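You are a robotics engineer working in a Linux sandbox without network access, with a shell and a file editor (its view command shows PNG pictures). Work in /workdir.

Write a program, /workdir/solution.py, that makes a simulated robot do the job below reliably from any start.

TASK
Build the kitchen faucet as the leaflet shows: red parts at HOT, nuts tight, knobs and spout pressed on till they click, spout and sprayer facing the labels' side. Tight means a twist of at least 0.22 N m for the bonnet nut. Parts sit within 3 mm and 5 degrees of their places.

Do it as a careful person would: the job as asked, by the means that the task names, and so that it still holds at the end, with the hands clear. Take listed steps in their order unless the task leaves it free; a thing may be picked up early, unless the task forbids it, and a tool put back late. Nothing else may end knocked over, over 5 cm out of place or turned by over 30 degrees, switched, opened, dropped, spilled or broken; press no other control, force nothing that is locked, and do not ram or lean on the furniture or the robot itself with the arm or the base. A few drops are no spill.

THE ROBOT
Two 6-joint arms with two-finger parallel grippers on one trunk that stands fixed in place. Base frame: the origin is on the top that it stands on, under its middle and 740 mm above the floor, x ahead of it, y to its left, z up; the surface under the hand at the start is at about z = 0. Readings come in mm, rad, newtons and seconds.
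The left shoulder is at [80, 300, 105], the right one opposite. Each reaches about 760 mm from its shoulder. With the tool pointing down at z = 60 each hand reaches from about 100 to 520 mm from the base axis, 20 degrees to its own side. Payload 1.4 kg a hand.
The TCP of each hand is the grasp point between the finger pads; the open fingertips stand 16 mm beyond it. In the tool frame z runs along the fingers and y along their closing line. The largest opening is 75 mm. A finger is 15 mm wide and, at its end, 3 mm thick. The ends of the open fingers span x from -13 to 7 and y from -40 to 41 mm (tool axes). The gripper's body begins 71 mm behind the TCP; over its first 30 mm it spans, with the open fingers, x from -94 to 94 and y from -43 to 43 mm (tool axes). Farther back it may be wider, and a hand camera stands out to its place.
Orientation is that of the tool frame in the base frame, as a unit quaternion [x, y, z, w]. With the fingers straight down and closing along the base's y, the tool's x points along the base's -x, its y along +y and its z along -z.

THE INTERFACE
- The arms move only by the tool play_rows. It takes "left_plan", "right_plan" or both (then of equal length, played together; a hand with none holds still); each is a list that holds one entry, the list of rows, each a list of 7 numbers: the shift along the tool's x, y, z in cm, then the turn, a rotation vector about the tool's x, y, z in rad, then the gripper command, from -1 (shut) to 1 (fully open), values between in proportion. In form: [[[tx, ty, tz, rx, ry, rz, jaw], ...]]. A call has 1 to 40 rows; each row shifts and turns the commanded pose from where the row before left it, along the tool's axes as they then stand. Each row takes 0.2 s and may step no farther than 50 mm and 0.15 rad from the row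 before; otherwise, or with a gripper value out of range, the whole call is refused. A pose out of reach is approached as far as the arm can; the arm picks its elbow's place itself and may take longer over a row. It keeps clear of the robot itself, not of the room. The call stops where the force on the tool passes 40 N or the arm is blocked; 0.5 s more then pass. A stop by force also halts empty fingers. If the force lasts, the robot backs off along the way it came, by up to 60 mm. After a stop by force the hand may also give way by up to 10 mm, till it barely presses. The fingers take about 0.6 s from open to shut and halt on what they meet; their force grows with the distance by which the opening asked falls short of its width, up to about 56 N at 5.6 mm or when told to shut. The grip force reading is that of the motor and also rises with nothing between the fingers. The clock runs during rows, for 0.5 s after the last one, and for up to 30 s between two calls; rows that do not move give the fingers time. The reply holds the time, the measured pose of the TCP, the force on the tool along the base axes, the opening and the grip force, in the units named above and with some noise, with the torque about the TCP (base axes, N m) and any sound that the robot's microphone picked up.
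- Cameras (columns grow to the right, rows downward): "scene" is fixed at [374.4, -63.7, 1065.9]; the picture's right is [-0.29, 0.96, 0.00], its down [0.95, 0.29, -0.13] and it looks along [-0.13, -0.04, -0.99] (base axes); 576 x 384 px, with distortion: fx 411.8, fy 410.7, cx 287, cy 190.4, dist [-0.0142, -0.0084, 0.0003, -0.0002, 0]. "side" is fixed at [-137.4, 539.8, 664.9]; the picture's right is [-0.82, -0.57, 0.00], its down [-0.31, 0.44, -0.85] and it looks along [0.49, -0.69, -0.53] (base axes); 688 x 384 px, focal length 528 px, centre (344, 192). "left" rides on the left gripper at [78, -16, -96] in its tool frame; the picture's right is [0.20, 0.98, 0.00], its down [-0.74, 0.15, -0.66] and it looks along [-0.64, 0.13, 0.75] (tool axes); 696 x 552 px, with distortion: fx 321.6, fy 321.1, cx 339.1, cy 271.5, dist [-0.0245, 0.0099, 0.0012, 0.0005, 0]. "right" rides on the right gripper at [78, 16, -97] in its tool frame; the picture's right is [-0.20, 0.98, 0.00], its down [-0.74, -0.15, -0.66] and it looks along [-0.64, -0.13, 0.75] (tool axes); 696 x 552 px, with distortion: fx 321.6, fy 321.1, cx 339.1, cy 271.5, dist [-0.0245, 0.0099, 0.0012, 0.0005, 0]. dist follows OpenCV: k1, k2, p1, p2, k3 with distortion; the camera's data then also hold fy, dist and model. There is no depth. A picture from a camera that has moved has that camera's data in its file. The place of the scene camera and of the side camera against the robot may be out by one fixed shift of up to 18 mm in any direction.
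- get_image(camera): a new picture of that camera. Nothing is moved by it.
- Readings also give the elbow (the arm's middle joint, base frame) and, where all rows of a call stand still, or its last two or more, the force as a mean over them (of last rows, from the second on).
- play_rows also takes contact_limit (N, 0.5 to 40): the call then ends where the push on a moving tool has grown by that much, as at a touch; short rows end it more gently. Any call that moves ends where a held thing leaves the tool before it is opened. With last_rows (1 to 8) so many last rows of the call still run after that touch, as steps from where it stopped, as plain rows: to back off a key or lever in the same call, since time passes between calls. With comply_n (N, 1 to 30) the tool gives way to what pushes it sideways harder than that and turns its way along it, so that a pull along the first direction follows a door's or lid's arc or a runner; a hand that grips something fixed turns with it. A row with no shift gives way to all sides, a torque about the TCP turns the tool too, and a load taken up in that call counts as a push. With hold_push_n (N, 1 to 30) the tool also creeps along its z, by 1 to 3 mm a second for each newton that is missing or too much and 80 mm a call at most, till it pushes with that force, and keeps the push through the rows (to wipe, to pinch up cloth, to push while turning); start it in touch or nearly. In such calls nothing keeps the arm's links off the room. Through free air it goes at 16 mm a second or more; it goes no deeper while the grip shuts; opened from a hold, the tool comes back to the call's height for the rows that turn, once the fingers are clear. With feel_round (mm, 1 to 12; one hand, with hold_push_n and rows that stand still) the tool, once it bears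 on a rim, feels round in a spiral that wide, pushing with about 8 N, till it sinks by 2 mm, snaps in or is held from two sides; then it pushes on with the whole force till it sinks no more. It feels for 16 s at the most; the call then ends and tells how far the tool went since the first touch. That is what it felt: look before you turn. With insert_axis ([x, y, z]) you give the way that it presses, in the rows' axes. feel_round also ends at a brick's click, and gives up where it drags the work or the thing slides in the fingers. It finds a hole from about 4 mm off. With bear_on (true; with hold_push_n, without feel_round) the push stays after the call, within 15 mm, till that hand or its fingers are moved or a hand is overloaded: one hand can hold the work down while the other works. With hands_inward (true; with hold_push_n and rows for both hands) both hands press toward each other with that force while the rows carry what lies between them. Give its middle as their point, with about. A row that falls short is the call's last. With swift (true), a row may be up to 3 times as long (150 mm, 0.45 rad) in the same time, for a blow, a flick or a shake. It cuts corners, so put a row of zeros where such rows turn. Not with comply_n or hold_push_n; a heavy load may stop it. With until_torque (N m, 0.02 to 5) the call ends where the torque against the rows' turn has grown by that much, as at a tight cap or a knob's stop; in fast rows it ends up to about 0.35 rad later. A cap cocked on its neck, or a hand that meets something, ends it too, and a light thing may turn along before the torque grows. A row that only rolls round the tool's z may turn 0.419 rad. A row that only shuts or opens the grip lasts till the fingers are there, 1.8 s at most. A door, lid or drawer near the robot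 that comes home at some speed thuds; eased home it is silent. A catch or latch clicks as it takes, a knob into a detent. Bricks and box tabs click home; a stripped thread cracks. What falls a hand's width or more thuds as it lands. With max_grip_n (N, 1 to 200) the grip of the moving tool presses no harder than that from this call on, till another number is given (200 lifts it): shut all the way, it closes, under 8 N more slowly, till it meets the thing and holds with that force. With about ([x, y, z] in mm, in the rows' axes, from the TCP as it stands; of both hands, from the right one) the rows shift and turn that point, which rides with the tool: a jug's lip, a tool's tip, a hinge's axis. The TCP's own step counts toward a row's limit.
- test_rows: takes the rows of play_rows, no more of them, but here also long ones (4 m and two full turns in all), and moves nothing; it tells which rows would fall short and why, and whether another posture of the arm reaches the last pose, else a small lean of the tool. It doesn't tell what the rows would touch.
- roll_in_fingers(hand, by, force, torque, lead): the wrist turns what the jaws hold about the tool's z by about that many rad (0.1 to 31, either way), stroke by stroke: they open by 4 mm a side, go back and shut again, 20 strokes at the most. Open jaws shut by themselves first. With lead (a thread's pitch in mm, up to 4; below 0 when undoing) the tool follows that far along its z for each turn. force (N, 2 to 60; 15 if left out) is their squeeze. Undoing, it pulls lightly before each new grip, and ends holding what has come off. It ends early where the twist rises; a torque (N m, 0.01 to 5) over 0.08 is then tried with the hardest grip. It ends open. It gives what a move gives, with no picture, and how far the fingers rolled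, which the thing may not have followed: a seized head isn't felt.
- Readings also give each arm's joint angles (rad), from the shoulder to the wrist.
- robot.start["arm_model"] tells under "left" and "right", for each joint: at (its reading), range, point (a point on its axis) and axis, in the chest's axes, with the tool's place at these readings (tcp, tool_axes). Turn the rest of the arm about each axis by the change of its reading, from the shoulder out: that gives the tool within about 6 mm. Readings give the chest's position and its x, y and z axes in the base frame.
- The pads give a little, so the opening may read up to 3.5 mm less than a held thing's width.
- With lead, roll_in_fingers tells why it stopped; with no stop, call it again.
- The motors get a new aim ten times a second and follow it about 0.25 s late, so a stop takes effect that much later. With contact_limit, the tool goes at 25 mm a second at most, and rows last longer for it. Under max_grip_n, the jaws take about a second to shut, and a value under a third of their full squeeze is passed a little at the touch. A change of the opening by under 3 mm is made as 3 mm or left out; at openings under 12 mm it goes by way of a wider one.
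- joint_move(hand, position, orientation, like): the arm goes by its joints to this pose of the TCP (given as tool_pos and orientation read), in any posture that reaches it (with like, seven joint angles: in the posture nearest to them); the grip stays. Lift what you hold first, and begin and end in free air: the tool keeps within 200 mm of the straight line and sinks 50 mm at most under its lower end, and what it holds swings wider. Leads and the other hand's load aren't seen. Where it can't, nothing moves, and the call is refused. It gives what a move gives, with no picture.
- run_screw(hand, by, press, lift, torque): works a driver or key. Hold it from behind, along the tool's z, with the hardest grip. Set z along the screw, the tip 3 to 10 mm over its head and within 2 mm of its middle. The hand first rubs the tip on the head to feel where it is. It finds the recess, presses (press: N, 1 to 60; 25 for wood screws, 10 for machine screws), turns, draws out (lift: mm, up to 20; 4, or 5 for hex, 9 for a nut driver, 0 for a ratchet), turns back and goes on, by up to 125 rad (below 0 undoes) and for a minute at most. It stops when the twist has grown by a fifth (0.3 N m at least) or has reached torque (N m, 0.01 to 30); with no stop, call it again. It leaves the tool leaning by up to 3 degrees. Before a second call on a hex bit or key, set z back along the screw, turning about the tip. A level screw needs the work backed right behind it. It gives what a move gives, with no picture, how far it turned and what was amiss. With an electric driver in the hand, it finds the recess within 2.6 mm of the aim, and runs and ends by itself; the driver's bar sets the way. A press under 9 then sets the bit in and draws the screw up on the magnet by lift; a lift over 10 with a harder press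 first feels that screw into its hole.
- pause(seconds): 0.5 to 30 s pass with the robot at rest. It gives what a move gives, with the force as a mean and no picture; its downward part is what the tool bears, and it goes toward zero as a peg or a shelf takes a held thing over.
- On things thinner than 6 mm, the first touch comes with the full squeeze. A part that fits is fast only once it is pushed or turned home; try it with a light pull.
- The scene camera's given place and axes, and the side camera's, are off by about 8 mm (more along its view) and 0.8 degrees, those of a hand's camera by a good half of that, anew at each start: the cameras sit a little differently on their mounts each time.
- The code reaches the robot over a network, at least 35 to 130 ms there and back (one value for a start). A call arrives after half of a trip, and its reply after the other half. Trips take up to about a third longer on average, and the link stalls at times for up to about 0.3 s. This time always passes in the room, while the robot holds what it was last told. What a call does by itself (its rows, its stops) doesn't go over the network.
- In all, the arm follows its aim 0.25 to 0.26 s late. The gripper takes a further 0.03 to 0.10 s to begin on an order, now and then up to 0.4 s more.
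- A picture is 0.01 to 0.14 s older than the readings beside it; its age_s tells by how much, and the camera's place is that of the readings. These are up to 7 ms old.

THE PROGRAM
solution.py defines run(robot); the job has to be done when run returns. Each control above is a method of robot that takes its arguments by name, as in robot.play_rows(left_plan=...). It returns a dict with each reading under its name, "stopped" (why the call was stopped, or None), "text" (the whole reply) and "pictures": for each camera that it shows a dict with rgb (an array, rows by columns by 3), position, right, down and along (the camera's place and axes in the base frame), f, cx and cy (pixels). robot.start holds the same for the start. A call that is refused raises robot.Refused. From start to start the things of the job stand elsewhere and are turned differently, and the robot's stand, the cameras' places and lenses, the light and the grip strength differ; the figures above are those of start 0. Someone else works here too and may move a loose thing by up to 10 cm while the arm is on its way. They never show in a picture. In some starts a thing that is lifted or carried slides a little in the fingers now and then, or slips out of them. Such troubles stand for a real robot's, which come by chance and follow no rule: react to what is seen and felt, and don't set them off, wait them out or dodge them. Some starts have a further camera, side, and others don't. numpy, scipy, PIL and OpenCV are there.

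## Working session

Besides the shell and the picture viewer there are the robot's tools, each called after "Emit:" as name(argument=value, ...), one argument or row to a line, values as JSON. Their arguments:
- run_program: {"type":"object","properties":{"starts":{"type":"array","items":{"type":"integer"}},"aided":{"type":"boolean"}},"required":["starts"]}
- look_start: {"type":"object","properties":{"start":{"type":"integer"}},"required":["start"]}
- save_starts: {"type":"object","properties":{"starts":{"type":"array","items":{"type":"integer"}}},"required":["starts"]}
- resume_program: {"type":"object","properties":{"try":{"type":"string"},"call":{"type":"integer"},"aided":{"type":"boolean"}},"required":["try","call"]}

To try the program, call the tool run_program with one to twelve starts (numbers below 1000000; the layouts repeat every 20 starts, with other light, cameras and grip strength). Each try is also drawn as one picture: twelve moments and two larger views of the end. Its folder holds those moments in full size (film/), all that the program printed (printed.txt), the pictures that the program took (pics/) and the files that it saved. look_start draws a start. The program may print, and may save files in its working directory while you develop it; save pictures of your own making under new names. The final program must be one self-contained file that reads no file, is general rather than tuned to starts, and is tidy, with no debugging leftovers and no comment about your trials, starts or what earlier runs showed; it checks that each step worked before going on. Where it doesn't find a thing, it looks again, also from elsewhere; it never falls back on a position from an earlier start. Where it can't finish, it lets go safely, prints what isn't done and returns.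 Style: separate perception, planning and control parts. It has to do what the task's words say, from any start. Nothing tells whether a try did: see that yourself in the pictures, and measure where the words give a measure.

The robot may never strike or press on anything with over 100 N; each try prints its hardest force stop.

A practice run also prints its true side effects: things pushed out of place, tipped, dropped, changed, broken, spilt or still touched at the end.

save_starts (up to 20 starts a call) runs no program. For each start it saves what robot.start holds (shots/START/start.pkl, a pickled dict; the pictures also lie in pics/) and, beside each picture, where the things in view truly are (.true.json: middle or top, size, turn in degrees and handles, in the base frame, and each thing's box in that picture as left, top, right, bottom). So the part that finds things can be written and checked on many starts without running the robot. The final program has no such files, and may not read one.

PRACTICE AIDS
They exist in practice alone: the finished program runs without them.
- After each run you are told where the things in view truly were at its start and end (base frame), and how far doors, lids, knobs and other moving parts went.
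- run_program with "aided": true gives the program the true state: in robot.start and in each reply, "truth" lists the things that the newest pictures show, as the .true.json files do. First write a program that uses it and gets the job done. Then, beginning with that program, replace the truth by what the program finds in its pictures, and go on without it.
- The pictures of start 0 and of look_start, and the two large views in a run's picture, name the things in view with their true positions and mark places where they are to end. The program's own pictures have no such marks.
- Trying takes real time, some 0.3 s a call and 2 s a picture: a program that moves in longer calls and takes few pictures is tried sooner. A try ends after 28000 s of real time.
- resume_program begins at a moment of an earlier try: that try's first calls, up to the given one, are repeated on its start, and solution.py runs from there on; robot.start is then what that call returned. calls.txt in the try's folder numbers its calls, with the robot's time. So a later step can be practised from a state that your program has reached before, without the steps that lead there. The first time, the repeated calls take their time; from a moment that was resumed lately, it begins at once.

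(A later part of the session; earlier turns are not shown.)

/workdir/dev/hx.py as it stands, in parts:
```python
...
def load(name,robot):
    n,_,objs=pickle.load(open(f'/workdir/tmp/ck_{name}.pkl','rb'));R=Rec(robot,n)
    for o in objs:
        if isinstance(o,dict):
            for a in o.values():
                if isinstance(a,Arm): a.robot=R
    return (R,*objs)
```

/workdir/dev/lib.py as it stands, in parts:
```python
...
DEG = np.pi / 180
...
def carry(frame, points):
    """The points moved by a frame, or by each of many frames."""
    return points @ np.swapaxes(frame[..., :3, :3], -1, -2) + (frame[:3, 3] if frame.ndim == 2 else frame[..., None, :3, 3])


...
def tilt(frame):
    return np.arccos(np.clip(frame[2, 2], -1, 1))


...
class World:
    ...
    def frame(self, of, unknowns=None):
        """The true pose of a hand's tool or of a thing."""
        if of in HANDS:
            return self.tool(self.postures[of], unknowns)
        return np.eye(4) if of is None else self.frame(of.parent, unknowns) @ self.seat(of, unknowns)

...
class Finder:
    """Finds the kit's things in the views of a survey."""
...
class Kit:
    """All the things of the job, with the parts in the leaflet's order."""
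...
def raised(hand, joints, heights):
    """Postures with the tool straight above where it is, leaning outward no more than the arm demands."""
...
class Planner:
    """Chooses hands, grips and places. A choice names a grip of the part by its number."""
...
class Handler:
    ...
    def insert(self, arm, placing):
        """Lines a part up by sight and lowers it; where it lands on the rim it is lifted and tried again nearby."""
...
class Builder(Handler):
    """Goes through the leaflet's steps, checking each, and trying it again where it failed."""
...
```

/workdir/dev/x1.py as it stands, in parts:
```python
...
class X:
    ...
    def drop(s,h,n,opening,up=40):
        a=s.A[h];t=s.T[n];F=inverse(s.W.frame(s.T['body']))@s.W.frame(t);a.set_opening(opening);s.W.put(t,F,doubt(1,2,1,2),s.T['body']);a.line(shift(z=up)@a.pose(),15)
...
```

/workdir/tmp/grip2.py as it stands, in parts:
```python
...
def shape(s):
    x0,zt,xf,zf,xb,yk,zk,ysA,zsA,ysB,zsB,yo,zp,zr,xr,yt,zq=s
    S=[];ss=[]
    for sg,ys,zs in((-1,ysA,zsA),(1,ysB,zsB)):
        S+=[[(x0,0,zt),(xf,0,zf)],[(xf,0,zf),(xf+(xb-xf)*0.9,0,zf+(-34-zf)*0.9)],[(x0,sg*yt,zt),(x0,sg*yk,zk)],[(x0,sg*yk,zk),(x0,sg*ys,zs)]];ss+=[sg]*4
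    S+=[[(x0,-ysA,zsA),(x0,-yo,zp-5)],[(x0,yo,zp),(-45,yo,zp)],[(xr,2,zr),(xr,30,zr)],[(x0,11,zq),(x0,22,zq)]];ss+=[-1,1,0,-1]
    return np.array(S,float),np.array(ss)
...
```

Emit:
run_program(
  starts=[215,216,217,218,219,202],
  aided=true,
)

```text
start 215: the program ran to its end; ended at 466 s after 262 calls; force stops 0; side effects: none; picture: runs/035_start215/film.png
truly, at the start (base frame, mm): deck plate middle [428.0, -89.0, 13.0], turned -90.0 degrees; red cartridge middle [170.0, -229.0, 27.0], turned -54.0 degrees; blue cartridge middle [139.0, -62.0, 27.0], turned -158.0 degrees; spout ring middle [207.0, -331.0, 8.0], turned -70.0 degrees; side sprayer middle [344.0, -447.0, 60.0], turned 136.0 degrees; bonnet nut middle [214.0, -45.0, 6.0], turned -2.0 degrees; red knob middle [394.0, 107.0, 19.0], turned 172.0 degrees; bonnet nut middle [119.0, 109.0, 6.0], turned -130.0 degrees; blue knob middle [502.0, 206.0, 19.0], turned -161.0 degrees; spout middle [390.0, -329.0, 101.0], turned -180.0 degrees; panel cover middle [295.0, 345.0, 30.0], turned -180.0 degrees; cover rest middle [295.0, 345.0, 9.0], turned -90.0 degrees; parts holder middle [335.0, -390.0, 15.0], turned -90.0 degrees; panel leaflet middle [564.0, 620.0, 133.0], turned -90.0 degrees; faucet leaflet middle [564.0, -125.0, 133.0], turned -90.0 degrees
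truly, at the end (base frame, mm): deck plate middle [455.0, -106.0, 31.0], turned -85.0 degrees; red cartridge middle [180.0, -183.0, 10.0], turned -17.0 degrees; blue cartridge middle [180.0, -142.0, 10.0], turned 132.0 degrees; spout ring middle [256.0, -286.0, 8.0], turned -36.0 degrees; side sprayer middle [362.0, -320.0, 16.0], turned -83.0 degrees; bonnet nut middle [236.0, -120.0, 6.0], turned -143.0 degrees; red knob middle [417.0, 127.0, 23.0], turned -175.0 degrees; bonnet nut middle [228.0, 80.0, 6.0], turned -113.0 degrees; blue knob middle [88.0, 17.0, 23.0], turned 95.0 degrees; spout middle [410.0, -255.0, 38.0], turned 4.0 degrees; panel cover middle [295.0, 345.0, 30.0], turned -180.0 degrees; cover rest middle [295.0, 345.0, 9.0], turned -90.0 degrees; parts holder middle [334.0, -390.0, 15.0], turned -90.0 degrees
call 262 | deck plate [455, -106, 31] tilt 153 | red cartridge [180, -183, 10] tilt 90 | blue cartridge [180, -142, 10] tilt 90 | spout ring [256, -286, 8] tilt 0 | side sprayer [362, -320, 16] tilt 91 | bonnet nut [236, -120, 6] tilt 180 | red knob [417, 127, 23] tilt 90 | bonnet nut [228, 80, 6] tilt 0 | blue knob [88, 17, 23] tilt 90 | spout [410, -255, 38] tilt 99 | parts holder [334, -390, 15] tilt 0

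start 216: the program ran to its end; ended at 524 s after 284 calls; force stops 0; side effects: faucet sprayer on the floor; picture: runs/035_start216/film.png
truly, at the start (base frame, mm): deck plate middle [269.0, -14.0, 13.0], turned -85.0 degrees; red cartridge middle [487.0, 204.0, 27.0], turned 49.0 degrees; blue cartridge middle [469.0, -78.0, 27.0], turned 135.0 degrees; spout ring middle [138.0, -119.0, 8.0], turned -131.0 degrees; side sprayer middle [353.0, -392.0, 60.0], turned -104.0 degrees; bonnet nut middle [148.0, 104.0, 6.0], turned 104.0 degrees; red knob middle [427.0, 138.0, 19.0], turned -155.0 degrees; bonnet nut middle [140.0, 169.0, 6.0], turned 5.0 degrees; blue knob middle [459.0, 260.0, 19.0], turned 0.0 degrees; spout middle [433.0, -233.0, 101.0], turned -178.0 degrees; parts holder middle [380.0, -295.0, 15.0], turned -88.0 degrees; panel cover middle [345.0, 395.0, 30.0], turned -180.0 degrees; cover rest middle [345.0, 395.0, 9.0], turned -90.0 degrees; faucet leaflet middle [614.0, -75.0, 133.0], turned -90.0 degrees; panel leaflet middle [614.0, 670.0, 133.0], turned -90.0 degrees
truly, at the end (base frame, mm): 
call 284 | deck plate [269, -14, 13] tilt 0 | red cartridge [455, 105, 10] tilt 90 | blue cartridge [464, -85, 10] tilt 90 | spout ring [138, -119, 8] tilt 0 | side sprayer [127, -448, -724] tilt 91 | bonnet nut [148, 105, 22] tilt 1 | red knob [293, 227, 19] tilt 0 | bonnet nut [140, 169, 6] tilt 0 | blue knob [353, 137, 19] tilt 180 | spout [528, 57, 79] tilt 145

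start 217: the program ran to its end; ended at 497 s after 265 calls; force stops 0; side effects: none; picture: runs/035_start217/film.png
truly, at the start (base frame, mm): deck plate middle [239.0, -55.0, 13.0], turned -83.0 degrees; red cartridge middle [436.0, -156.0, 27.0], turned 39.0 degrees; blue cartridge middle [289.0, 164.0, 27.0], turned -165.0 degrees; spout ring middle [106.0, -60.0, 8.0], turned -143.0 degrees; side sprayer middle [245.0, -402.0, 60.0], turned 75.0 degrees; bonnet nut middle [142.0, 80.0, 6.0], turned -174.0 degrees; red knob middle [424.0, 111.0, 19.0], turned 96.0 degrees; bonnet nut middle [273.0, 220.0, 6.0], turned -133.0 degrees; blue knob middle [465.0, 206.0, 19.0], turned 87.0 degrees; spout middle [365.0, -303.0, 100.0], turned -158.0 degrees; panel cover middle [345.0, 345.0, 30.0], turned -180.0 degrees; cover rest middle [345.0, 345.0, 9.0], turned -90.0 degrees; parts holder middle [337.0, -380.0, 15.0], turned -68.0 degrees; faucet leaflet middle [593.0, -51.0, 133.0], turned -88.0 degrees; panel leaflet middle [614.0, 620.0, 133.0], turned -90.0 degrees
truly, at the end (base frame, mm): deck plate middle [241.0, -58.0, 13.0], turned -80.0 degrees; red cartridge middle [436.0, -156.0, 27.0], turned 39.0 degrees; blue cartridge middle [370.0, 111.0, 10.0], turned 82.0 degrees; spout ring middle [107.0, -65.0, 8.0], turned -143.0 degrees; side sprayer middle [243.0, -305.0, 16.0], turned -153.0 degrees; bonnet nut middle [141.0, 70.0, 6.0], turned -153.0 degrees; red knob middle [364.0, 167.0, 19.0], turned 2.0 degrees; bonnet nut middle [272.0, 138.0, 6.0], turned 50.0 degrees; blue knob middle [372.0, 218.0, 19.0], turned 105.0 degrees; spout middle [310.0, -159.0, 56.0], turned 163.0 degrees; panel cover middle [345.0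, 345.0, 30.0], turned -180.0 degrees; cover rest middle [345.0, 345.0, 9.0], turned -90.0 degrees
call 265 | deck plate [241, -58, 13] tilt 0 | red cartridge [436, -156, 27] tilt 0 | blue cartridge [370, 111, 10] tilt 90 | spout ring [107, -65, 8] tilt 0 | side sprayer [243, -305, 16] tilt 91 | bonnet nut [141, 70, 6] tilt 0 | red knob [364, 167, 19] tilt 180 | bonnet nut [272, 138, 6] tilt 180 | blue knob [372, 218, 19] tilt 180 | spout [310, -159, 56] tilt 104

start 218: the program ran to its end; ended at 483 s after 264 calls; force stops 0; side effects: none; picture: runs/035_start218/film.png
truly, at the start (base frame, mm): deck plate middle [243.0, -18.0, 13.0], turned -93.0 degrees; red cartridge middle [135.0, -16.0, 27.0], turned 85.0 degrees; blue cartridge middle [464.0, 169.0, 27.0], turned 87.0 degrees; spout ring middle [223.0, -268.0, 8.0], turned -79.0 degrees; side sprayer middle [305.0, -335.0, 60.0], turned 50.0 degrees; bonnet nut middle [164.0, 101.0, 6.0], turned -128.0 degrees; red knob middle [397.0, 141.0, 19.0], turned 57.0 degrees; bonnet nut middle [214.0, 184.0, 6.0], turned -17.0 degrees; blue knob middle [408.0, 258.0, 19.0], turned 153.0 degrees; spout middle [468.0, -297.0, 101.0], turned 168.0 degrees; panel cover middle [345.0, 395.0, 30.0], turned -180.0 degrees; cover rest middle [345.0, 395.0, 9.0], turned -90.0 degrees; parts holder middle [402.0, -345.0, 15.0], turned -102.0 degrees; faucet leaflet middle [614.0, -75.0, 133.0], turned -90.0 degrees; panel leaflet middle [614.0, 670.0, 133.0], turned -90.0 degrees
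truly, at the end (base frame, mm): 
call 264 | deck plate [243, -18, 13] tilt 0 | red cartridge [190, 45, 10] tilt 90 | blue cartridge [477, 206, 10] tilt 90 | spout ring [223, -268, 8] tilt 0 | side sprayer [424, -296, 16] tilt 91 | bonnet nut [164, 101, 6] tilt 0 | red knob [337, 207, 19] tilt 180 | bonnet nut [216, 183, 27] tilt 0 | blue knob [463, 141, 19] tilt 180 | spout [482, -133, 24] tilt 70

start 219: the program crashed; ended at 269 s after 167 calls; force stops 0; side effects: faucet sprayer is still touched; picture: runs/035_start219/film.png
truly, at the start (base frame, mm): deck plate middle [271.0, -187.0, 13.0], turned -96.0 degrees; red cartridge middle [156.0, -175.0, 27.0], turned -41.0 degrees; blue cartridge middle [175.0, -54.0, 27.0], turned 123.0 degrees; spout ring middle [151.0, -301.0, 8.0], turned 90.0 degrees; side sprayer middle [178.0, -443.0, 66.0], turned -55.0 degrees; bonnet nut middle [171.0, 19.0, 6.0], turned -28.0 degrees; red knob middle [423.0, -21.0, 19.0], turned -102.0 degrees; bonnet nut middle [165.0, 99.0, 6.0], turned 177.0 degrees; blue knob middle [538.0, 32.0, 19.0], turned 58.0 degrees; spout middle [308.0, -431.0, 101.0], turned 155.0 degrees; panel cover middle [345.0, 245.0, 30.0], turned -180.0 degrees; cover rest middle [345.0, 245.0, 9.0], turned -90.0 degrees; faucet leaflet middle [571.0, -295.0, 133.0], turned -93.0 degrees; parts holder middle [232.0, -463.0, 15.0], turned -115.0 degrees; panel leaflet middle [614.0, 520.0, 133.0], turned -90.0 degrees
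truly, at the end (base frame, mm): deck plate middle [273.0, -187.0, 13.0], turned -95.0 degrees; red cartridge middle [124.0, -84.0, 10.0], turned 11.0 degrees; blue cartridge middle [338.0, -240.0, 10.0], turned -15.0 degrees; spout ring middle [155.0, -300.0, 8.0], turned 89.0 degrees; side sprayer middle [177.0, -444.0, 66.0], turned -56.0 degrees; bonnet nut middle [257.0, -302.0, 31.0], turned 19.0 degrees; red knob middle [323.0, -30.0, 19.0], turned -86.0 degrees; bonnet nut middle [191.0, 73.0, 6.0], turned 180.0 degrees; blue knob middle [450.0, -82.0, 21.0], turned -58.0 degrees; spout middle [172.0, -279.0, 12.0], turned -81.0 degrees; parts holder middle [232.0, -463.0, 15.0], turned -114.0 degrees; faucet leaflet middle [572.0, -295.0, 133.0], turned -94.0 degrees
Traceback (most recent call last):
  File "solution.py", line 4, in run
    def run(robot): drops(robot)
                    ~~~~~^^^^^^^
  File "/workdir/dev/drop.py", line 34, in drops
    B.survey()
    ~~~~~~~~^^
  File "/workdir/dev/lib.py", line 1886, in survey
    self.travel(arm, postures[0], FULL_GAP)
    ~~~~~~~~~~~^^^^^^^^^^^^^^^^^^^^^^^^^^^^
  File "/workdir/dev/lib.py", line 1866, in travel
    raise Mishap("there is no free way")
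lib.Mishap: there is no free way

start 202: the program ran to its end; ended at 502 s after 274 calls; force stops 0; side effects: faucet holder was pushed out of place; picture: runs/035_start202/film.png
truly, at the start (base frame, mm): deck plate middle [207.0, -86.0, 13.0], turned -91.0 degrees; red cartridge middle [272.0, -175.0, 27.0], turned -4.0 degrees; blue cartridge middle [500.0, 38.0, 27.0], turned 62.0 degrees; spout ring middle [228.0, -394.0, 8.0], turned -53.0 degrees; side sprayer middle [329.0, -431.0, 60.0], turned -169.0 degrees; bonnet nut middle [83.0, 9.0, 6.0], turned -129.0 degrees; red knob middle [444.0, 139.0, 19.0], turned -117.0 degrees; bonnet nut middle [220.0, 124.0, 6.0], turned -86.0 degrees; blue knob middle [573.0, 193.0, 19.0], turned 135.0 degrees; spout middle [429.0, -284.0, 101.0], turned 175.0 degrees; panel cover middle [345.0, 345.0, 30.0], turned -180.0 degrees; parts holder middle [369.0, -340.0, 15.0], turned -95.0 degrees; cover rest middle [345.0, 345.0, 9.0], turned -90.0 degrees; faucet leaflet middle [595.0, -216.0, 133.0], turned -85.0 degrees; panel leaflet middle [614.0, 620.0, 133.0], turned -90.0 degrees
truly, at the end (base frame, mm): deck plate middle [206.0, -88.0, 13.0], turned -91.0 degrees; red cartridge middle [263.0, -181.0, 10.0], turned -48.0 degrees; blue cartridge middle [267.0, 63.0, 10.0], turned 149.0 degrees; spout ring middle [351.0, -323.0, 46.0], turned 29.0 degrees; side sprayer middle [305.0, -286.0, 38.0], turned -171.0 degrees; bonnet nut middle [88.0, 4.0, 6.0], turned -130.0 degrees; red knob middle [312.0, 151.0, 23.0], turned 11.0 degrees; bonnet nut middle [302.0, 58.0, 6.0], turned -70.0 degrees; blue knob middle [562.0, 154.0, 23.0], turned 69.0 degrees; spout middle [428.0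, -238.0, 89.0], turned -177.0 degrees; panel cover middle [345.0, 345.0, 30.0], turned -180.0 degrees
call 274 | deck plate [206, -88, 13] tilt 0 | red cartridge [263, -181, 10] tilt 90 | blue cartridge [267, 63, 10] tilt 90 | spout ring [351, -323, 46] tilt 155 | side sprayer [305, -286, 38] tilt 105 | bonnet nut [88, 4, 6] tilt 0 | red knob [312, 151, 23] tilt 90 | bonnet nut [302, 58, 6] tilt 0 | blue knob [562, 154, 23] tilt 90 | spout [428, -238, 89] tilt 29
```

View /workdir/runs/035_start216/film.png

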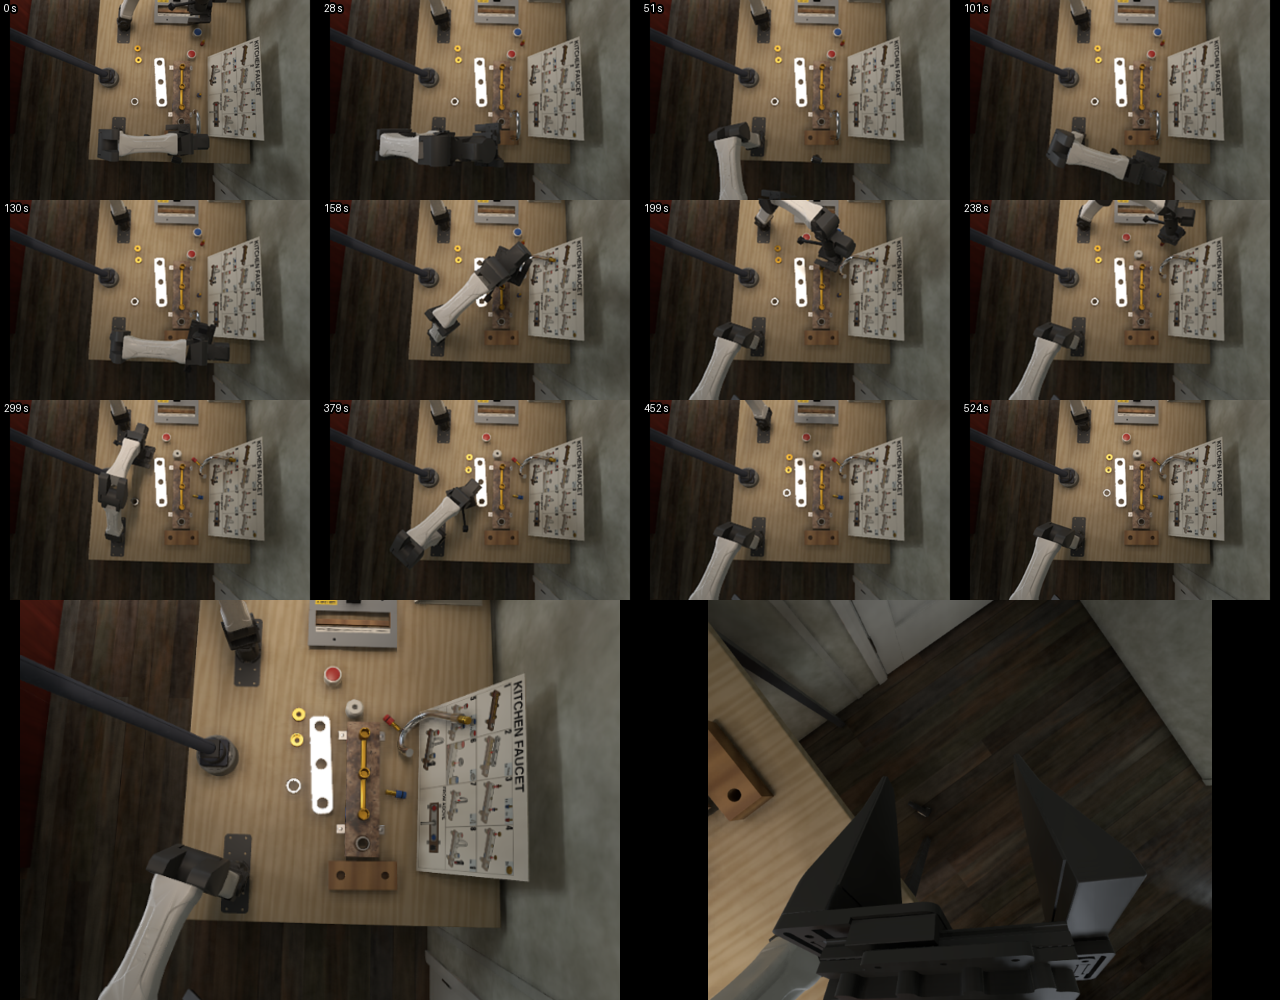

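```bash
cd /workdir && for s in 215 216 217 218 219 202; do echo == $s; grep -E "DROP|!!|>>" runs/035_start$s/log.txt | cut -c1-110 | sed 's/the force on the tool changed.*//' ; done
```

```text
== 215
[46 114s] DROP side sprayer row 6 of 17
[64 150s] DROP spout row 5 of 16
[82 187s] DROP red knob row 4 of 13
[100 212s] DROP blue knob row 10 of 20
[116 235s] DROP red cartridge row 1 of 26
[133 273s] DROP blue cartridge row 11 of 22
[148 295s] DROP bonnet nut row 5 of 9
[163 314s] DROP bonnet nut row 5 of 9
[177 333s] DROP spout ring row 7 of 19
[191 353s] DROP deck plate row 6 of 10
== 216
[48 116s] DROP side sprayer row 2 of 7
[49 120s]   >> heard: thud
[67 151s] DROP spout row 8 of 13
[85 190s] DROP red knob row 7 of 16
[86 195s]   >> heard: thud
[104 218s] DROP blue knob row 6 of 19
[105 224s]   >> heard: thud
[123 245s] DROP red cartridge row 6 of 11
[143 285s] DROP blue cartridge row 7 of 13
[144 290s]   >> heard: thud
[161 312s] DROP bonnet nut row 5 of 12
[179 352s] DROP bonnet nut row 5 of 17
[197 390s] DROP spout ring row 6 of 18
[213 412s] DROP deck plate row 3 of 8
== 217
[47 115s] DROP side sprayer row 12 of 34
[48 126s]   >> heard: thud
[65 154s] DROP spout row 8 of 20
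[84 194s] DROP red knob row 3 of 9
[98 212s] DROP blue knob row 4 of 19
[108 240s] !! red cartridge the red cartridge is not where it was
[127 266s] DROP blue cartridge row 6 of 20
[144 302s] DROP bonnet nut row 3 of 8
[165 346s] DROP bonnet nut row 2 of 21
[179 365s] DROP spout ring row 1 of 13
[194 385s] DROP deck plate row 2 of 9
== 218
[45 112s] DROP side sprayer row 8 of 13
[63 145s] DROP spout row 7 of 14
[83 188s] DROP red knob row 6 of 13
[84 192s]   >> heard: thud
[100 213s] DROP blue knob row 7 of 18
[118 244s] DROP red cartridge row 4 of 33
[125 260s] !! blue cartridge the blue cartridge is not where it was
[141 280s] DROP bonnet nut row 8 of 12
[142 283s]   >> heard: thud
[164 327s] DROP bonnet nut row 2 of 19
[178 346s] DROP spout ring row 2 of 12
[193 367s] DROP deck plate row 4 of 9
== 219
[36 88s] !! side sprayer the side sprayer is not where it was
[53 115s] DROP spout row 13 of 25
[67 137s] DROP red knob row 3 of 8
[85 160s] DROP blue knob row 11 of 16
[92 171s] !! red cartridge the red cartridge is not where it was
[110 194s] DROP blue cartridge row 8 of 14
[124 213s] DROP bonnet nut row 2 of 11
[138 229s] DROP bonnet nut row 10 of 14
[157 259s]   >> stopped in row 2 (right hand): 
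[158 260s]   >> stopped in row 2 (right hand): 
[158 260s] !! spout ring the fingers met something at the spout ring
[162 264s]   >> right hand out of reach, approached as far as the arm can: row 1 (row 1: the arm would meet th
[162 264s] !! deck plate a move was refused: it found no way there; nothing moved
[166 269s]   >> right hand out of reach, approached as far as the arm can: row 5 (row 5: the arm would meet th
== 202
[45 114s] DROP side sprayer row 8 of 14
[65 152s] DROP spout row 3 of 13
[83 192s] DROP red knob row 5 of 12
[99 215s] DROP blue knob row 9 of 21
[122 265s] DROP red cartridge row 5 of 16
[143 297s] DROP blue cartridge row 7 of 14
[144 301s]   >> heard: thud
[157 317s] DROP bonnet nut row 4 of 8
[175 342s] DROP bonnet nut row 1 of 26
[189 364s] DROP spout ring row 9 of 15
[203 383s] DROP deck plate row 1 of 10
```

```bash
cd /workdir && python3 - <<'E'
import cv2,numpy as np
ims=[cv2.imread(f'runs/035_start{s}/film.png')[600:1000,20:620] for s in (215,217,218,202)]
ims=[cv2.resize(i,None,fx=1.25,fy=1.25,interpolation=cv2.INTER_CUBIC) for i in ims]
cv2.imwrite('tmp/a.png',np.vstack([np.hstack(ims[:2]),np.hstack(ims[2:])]))
E
ls -la runs/035_start215/*.pkl; ls runs/035_start215/film | head -20; cat dev/bench.py | head -40
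```

```text
-rw-r--r-- 1 agent agent  16520070 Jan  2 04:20 runs/035_start215/ck00.pkl
-rw-r--r-- 1 agent agent    192835 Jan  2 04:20 runs/035_start215/lag.pkl
-rw-r--r-- 1 agent agent 182909971 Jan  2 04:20 runs/035_start215/views.pkl
00_0s.png
01_22s.png
02_51s.png
03_98s.png
04_120s.png
05_155s.png
06_184s.png
07_230s.png
08_279s.png
09_328s.png
10_417s.png
11_466s.png
"""offline survey benchmark"""
from sv import *
import json,sys
from PIL import Image
def pic_of(path):
    p=json.load(open(path[:-4]+'.json'));p['rgb']=np.array(Image.open(path).convert('RGB'));return p
def from_run(run,k,first=0,count=12):
    st=pickle.load(open(f'/workdir/shots/{k}/start.pkl','rb'))
    fs=[f for f in sorted(glob.glob(f'/workdir/runs/{run}/pics/*.png')) if int(os.path.basename(f)[:3])>first and ('left' in f or 'right' in f)][:count]
    return st,[('left' if 'left' in f else 'right',pic_of(f)) for f in fs]
def case(name):
    if isinstance(name,int):
        st,D,truth=load_survey(name);return name,st,[(h,r['pictures'][h]) for h,r in D],truth
    k=int(name.split('start')[1]);st,P=from_run(name,k)
    return k,st,P,load_survey(k%20 if k%20<10 else k%20+20)[2]
def setup(name):
    k,st,P,truth=case(name);W=World(st);V=[]
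    for h in dict.fromkeys(h for h,_ in P):
        W.gaps={g:75. for g in HANDS};W.measure_mount(h,[p for g,p in P if g==h])
        V+=[W.view(h,p) for g,p in P if g==h];W.postures[h]=Posture(h,parked(h))
    return W,V,true_things(k,truth)
def errors(W,kit,TT):
    out=[]
    for t in [kit.body,kit.holder]+kit.parts:
        nm={'holder':'parts holder'}.get(t.name,t.name)
        if t not in W.things: out.append((t.name,999,0));continue
        F=W.frame(t);c=[(np.linalg.norm((F-G)[:2,3]),wrap(heading(F)-heading(G),t.symmetry)/DEG if t.symmetry else 0) for n,_,G in TT if n==nm]
        out.append((t.name,*min(c)) if c else (t.name,-1,0))
    return out
```

View /workdir/tmp/a.png

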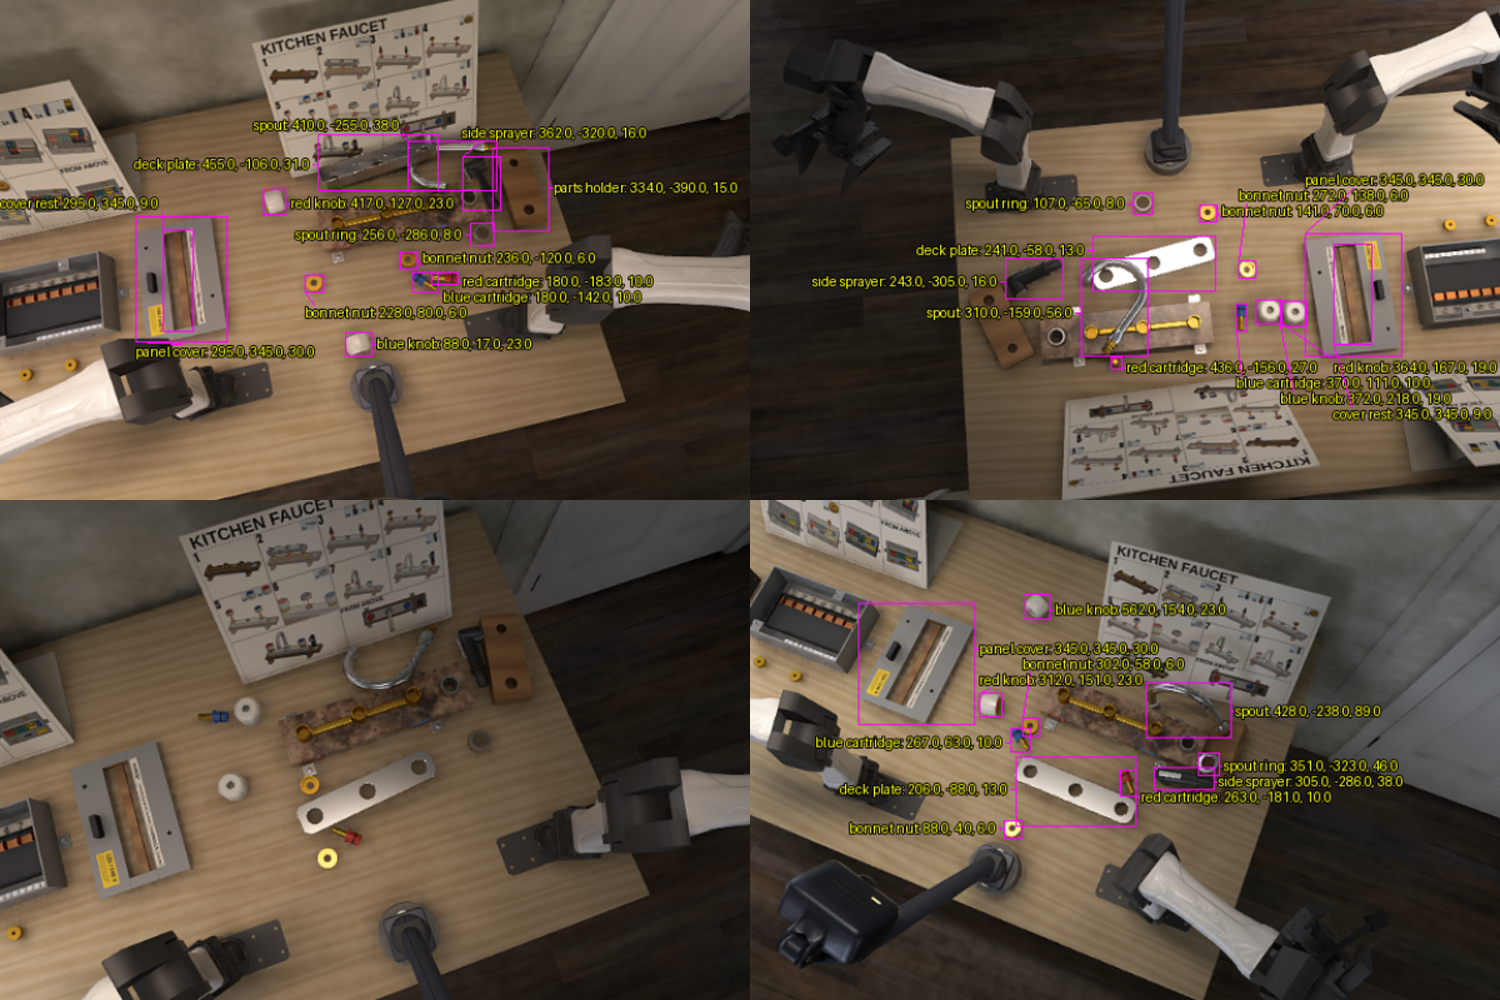

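```bash
cd /workdir
cat > dev/fallen.py <<'E'
"""offline bench on the dropped-part states"""
import sys,os
sys.path.insert(0,'/workdir/dev')
from hx import *
TRUTH={
215:"deck plate [455, -106, 31] tilt 153 | red cartridge [180, -183, 10] tilt 90 | blue cartridge [180, -142, 10] tilt 90 | spout ring [256, -286, 8] tilt 0 | side sprayer [362, -320, 16] tilt 91 | bonnet nut [236, -120, 6] tilt 180 | red knob [417, 127, 23] tilt 90 | bonnet nut [228, 80, 6] tilt 0 | blue knob [88, 17, 23] tilt 90 | spout [410, -255, 38] tilt 99",
216:"red cartridge [455, 105, 10] tilt 90 | blue cartridge [464, -85, 10] tilt 90 | red knob [293, 227, 19] tilt 0 | blue knob [353, 137, 19] tilt 180 | spout [528, 57, 79] tilt 145",
217:"deck plate [241, -58, 13] tilt 0 | red cartridge [436, -156, 27] tilt 0 | blue cartridge [370, 111, 10] tilt 90 | spout ring [107, -65, 8] tilt 0 | side sprayer [243, -305, 16] tilt 91 | bonnet nut [141, 70, 6] tilt 0 | red knob [364, 167, 19] tilt 180 | bonnet nut [272, 138, 6] tilt 180 | blue knob [372, 218, 19] tilt 180 | spout [310, -159, 56] tilt 104",
218:"red cartridge [190, 45, 10] tilt 90 | blue cartridge [477, 206, 10] tilt 90 | side sprayer [424, -296, 16] tilt 91 | red knob [337, 207, 19] tilt 180 | blue knob [463, 141, 19] tilt 180 | spout [482, -133, 24] tilt 70",
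202:"deck plate [206, -88, 13] tilt 0 | red cartridge [263, -181, 10] tilt 90 | blue cartridge [267, 63, 10] tilt 90 | spout ring [351, -323, 46] tilt 155 | side sprayer [305, -286, 38] tilt 105 | bonnet nut [88, 4, 6] tilt 0 | red knob [312, 151, 23] tilt 90 | bonnet nut [302, 58, 6] tilt 0 | blue knob [562, 154, 23] tilt 90 | spout [428, -238, 89] tilt 29"}
import re
def truth(s): return [(m[1].strip(),np.array(eval(m[2]),float),int(m[3])) for m in re.finditer(r'([a-z ]+) (\[.*?\]) tilt (\d+)',TRUTH[s])]
def rebuild(B):
    """a Builder of the current code with the old one's knowledge"""
    kit=Kit();W=B.world;old=[B.kit.body,B.kit.holder]+B.kit.parts;new=[kit.body,kit.holder]+kit.parts;m=dict(zip(old,new))
    for o,n in m.items():
        n.anchor=o.anchor;n.parent=m.get(o.parent,o.parent)
        if hasattr(o,'seat'): n.seat=o.seat
    W.things=[m[t] for t in W.things]
    W.belief.slots={(m[k] if k in m else (m[k[0]],k[1]) if k[0] in m else k):v for k,v in W.belief.slots.items()}
    N=Builder.__new__(Builder);N.__dict__=dict(B.__dict__);N.kit=kit;N.finder=Finder(W,kit);N.planner=Planner(W)
    N.seated={m[t] for t in B.seated};N.depths={m[t]:d for t,d in B.depths.items()}
    return N
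def case(s,k=0):
    d=glob.glob(f'/workdir/runs/0*_start{s}/views.pkl')[-1][:-9]
    n,_,B=pickle.load(open(d+'ck00.pkl','rb'));V=pickle.load(open(d+'views.pkl','rb'))[0][k]
    for v in V: v.rgb=v.rgb.astype(np.float32)
    return rebuild(B),V
def report(B,s):
    W=B.world;out=[]
    for t in B.kit.parts:
        tr=[x for x in truth(s) if x[0]==t.name]
        if t not in W.things: out.append(f'{t.name}: MISSING'+('' if tr else '?'));continue
        F=W.frame(t);c=carry(F,t.shape.middle)
        if tr:
            _,p,a=min(tr,key=lambda x:np.linalg.norm(x[1]-c));out.append(f'{t.name}: {np.linalg.norm(p-c):.0f}mm tilt {tilt(F)/DEG:.0f}/{a}')
        else: out.append(f'{t.name}: {np.round(c)} tilt {tilt(F)/DEG:.0f}')
    return ' | '.join(out)
E
python3 - <<'E'
import sys
sys.path.insert(0,'dev')
from fallen import *
B,V=case(217)
ims=[cv2.resize(cv2.convertScaleAbs(v.rgb[...,::-1],alpha=1.3),None,fx=.55,fy=.55,interpolation=cv2.INTER_AREA) for v in V]
while len(ims)%4: ims.append(ims[0]*0)
cv2.imwrite('tmp/a.png',np.vstack([np.hstack(ims[k:k+4]) for k in range(0,len(ims),4)]));print(len(V))
E
```

```text
14
```

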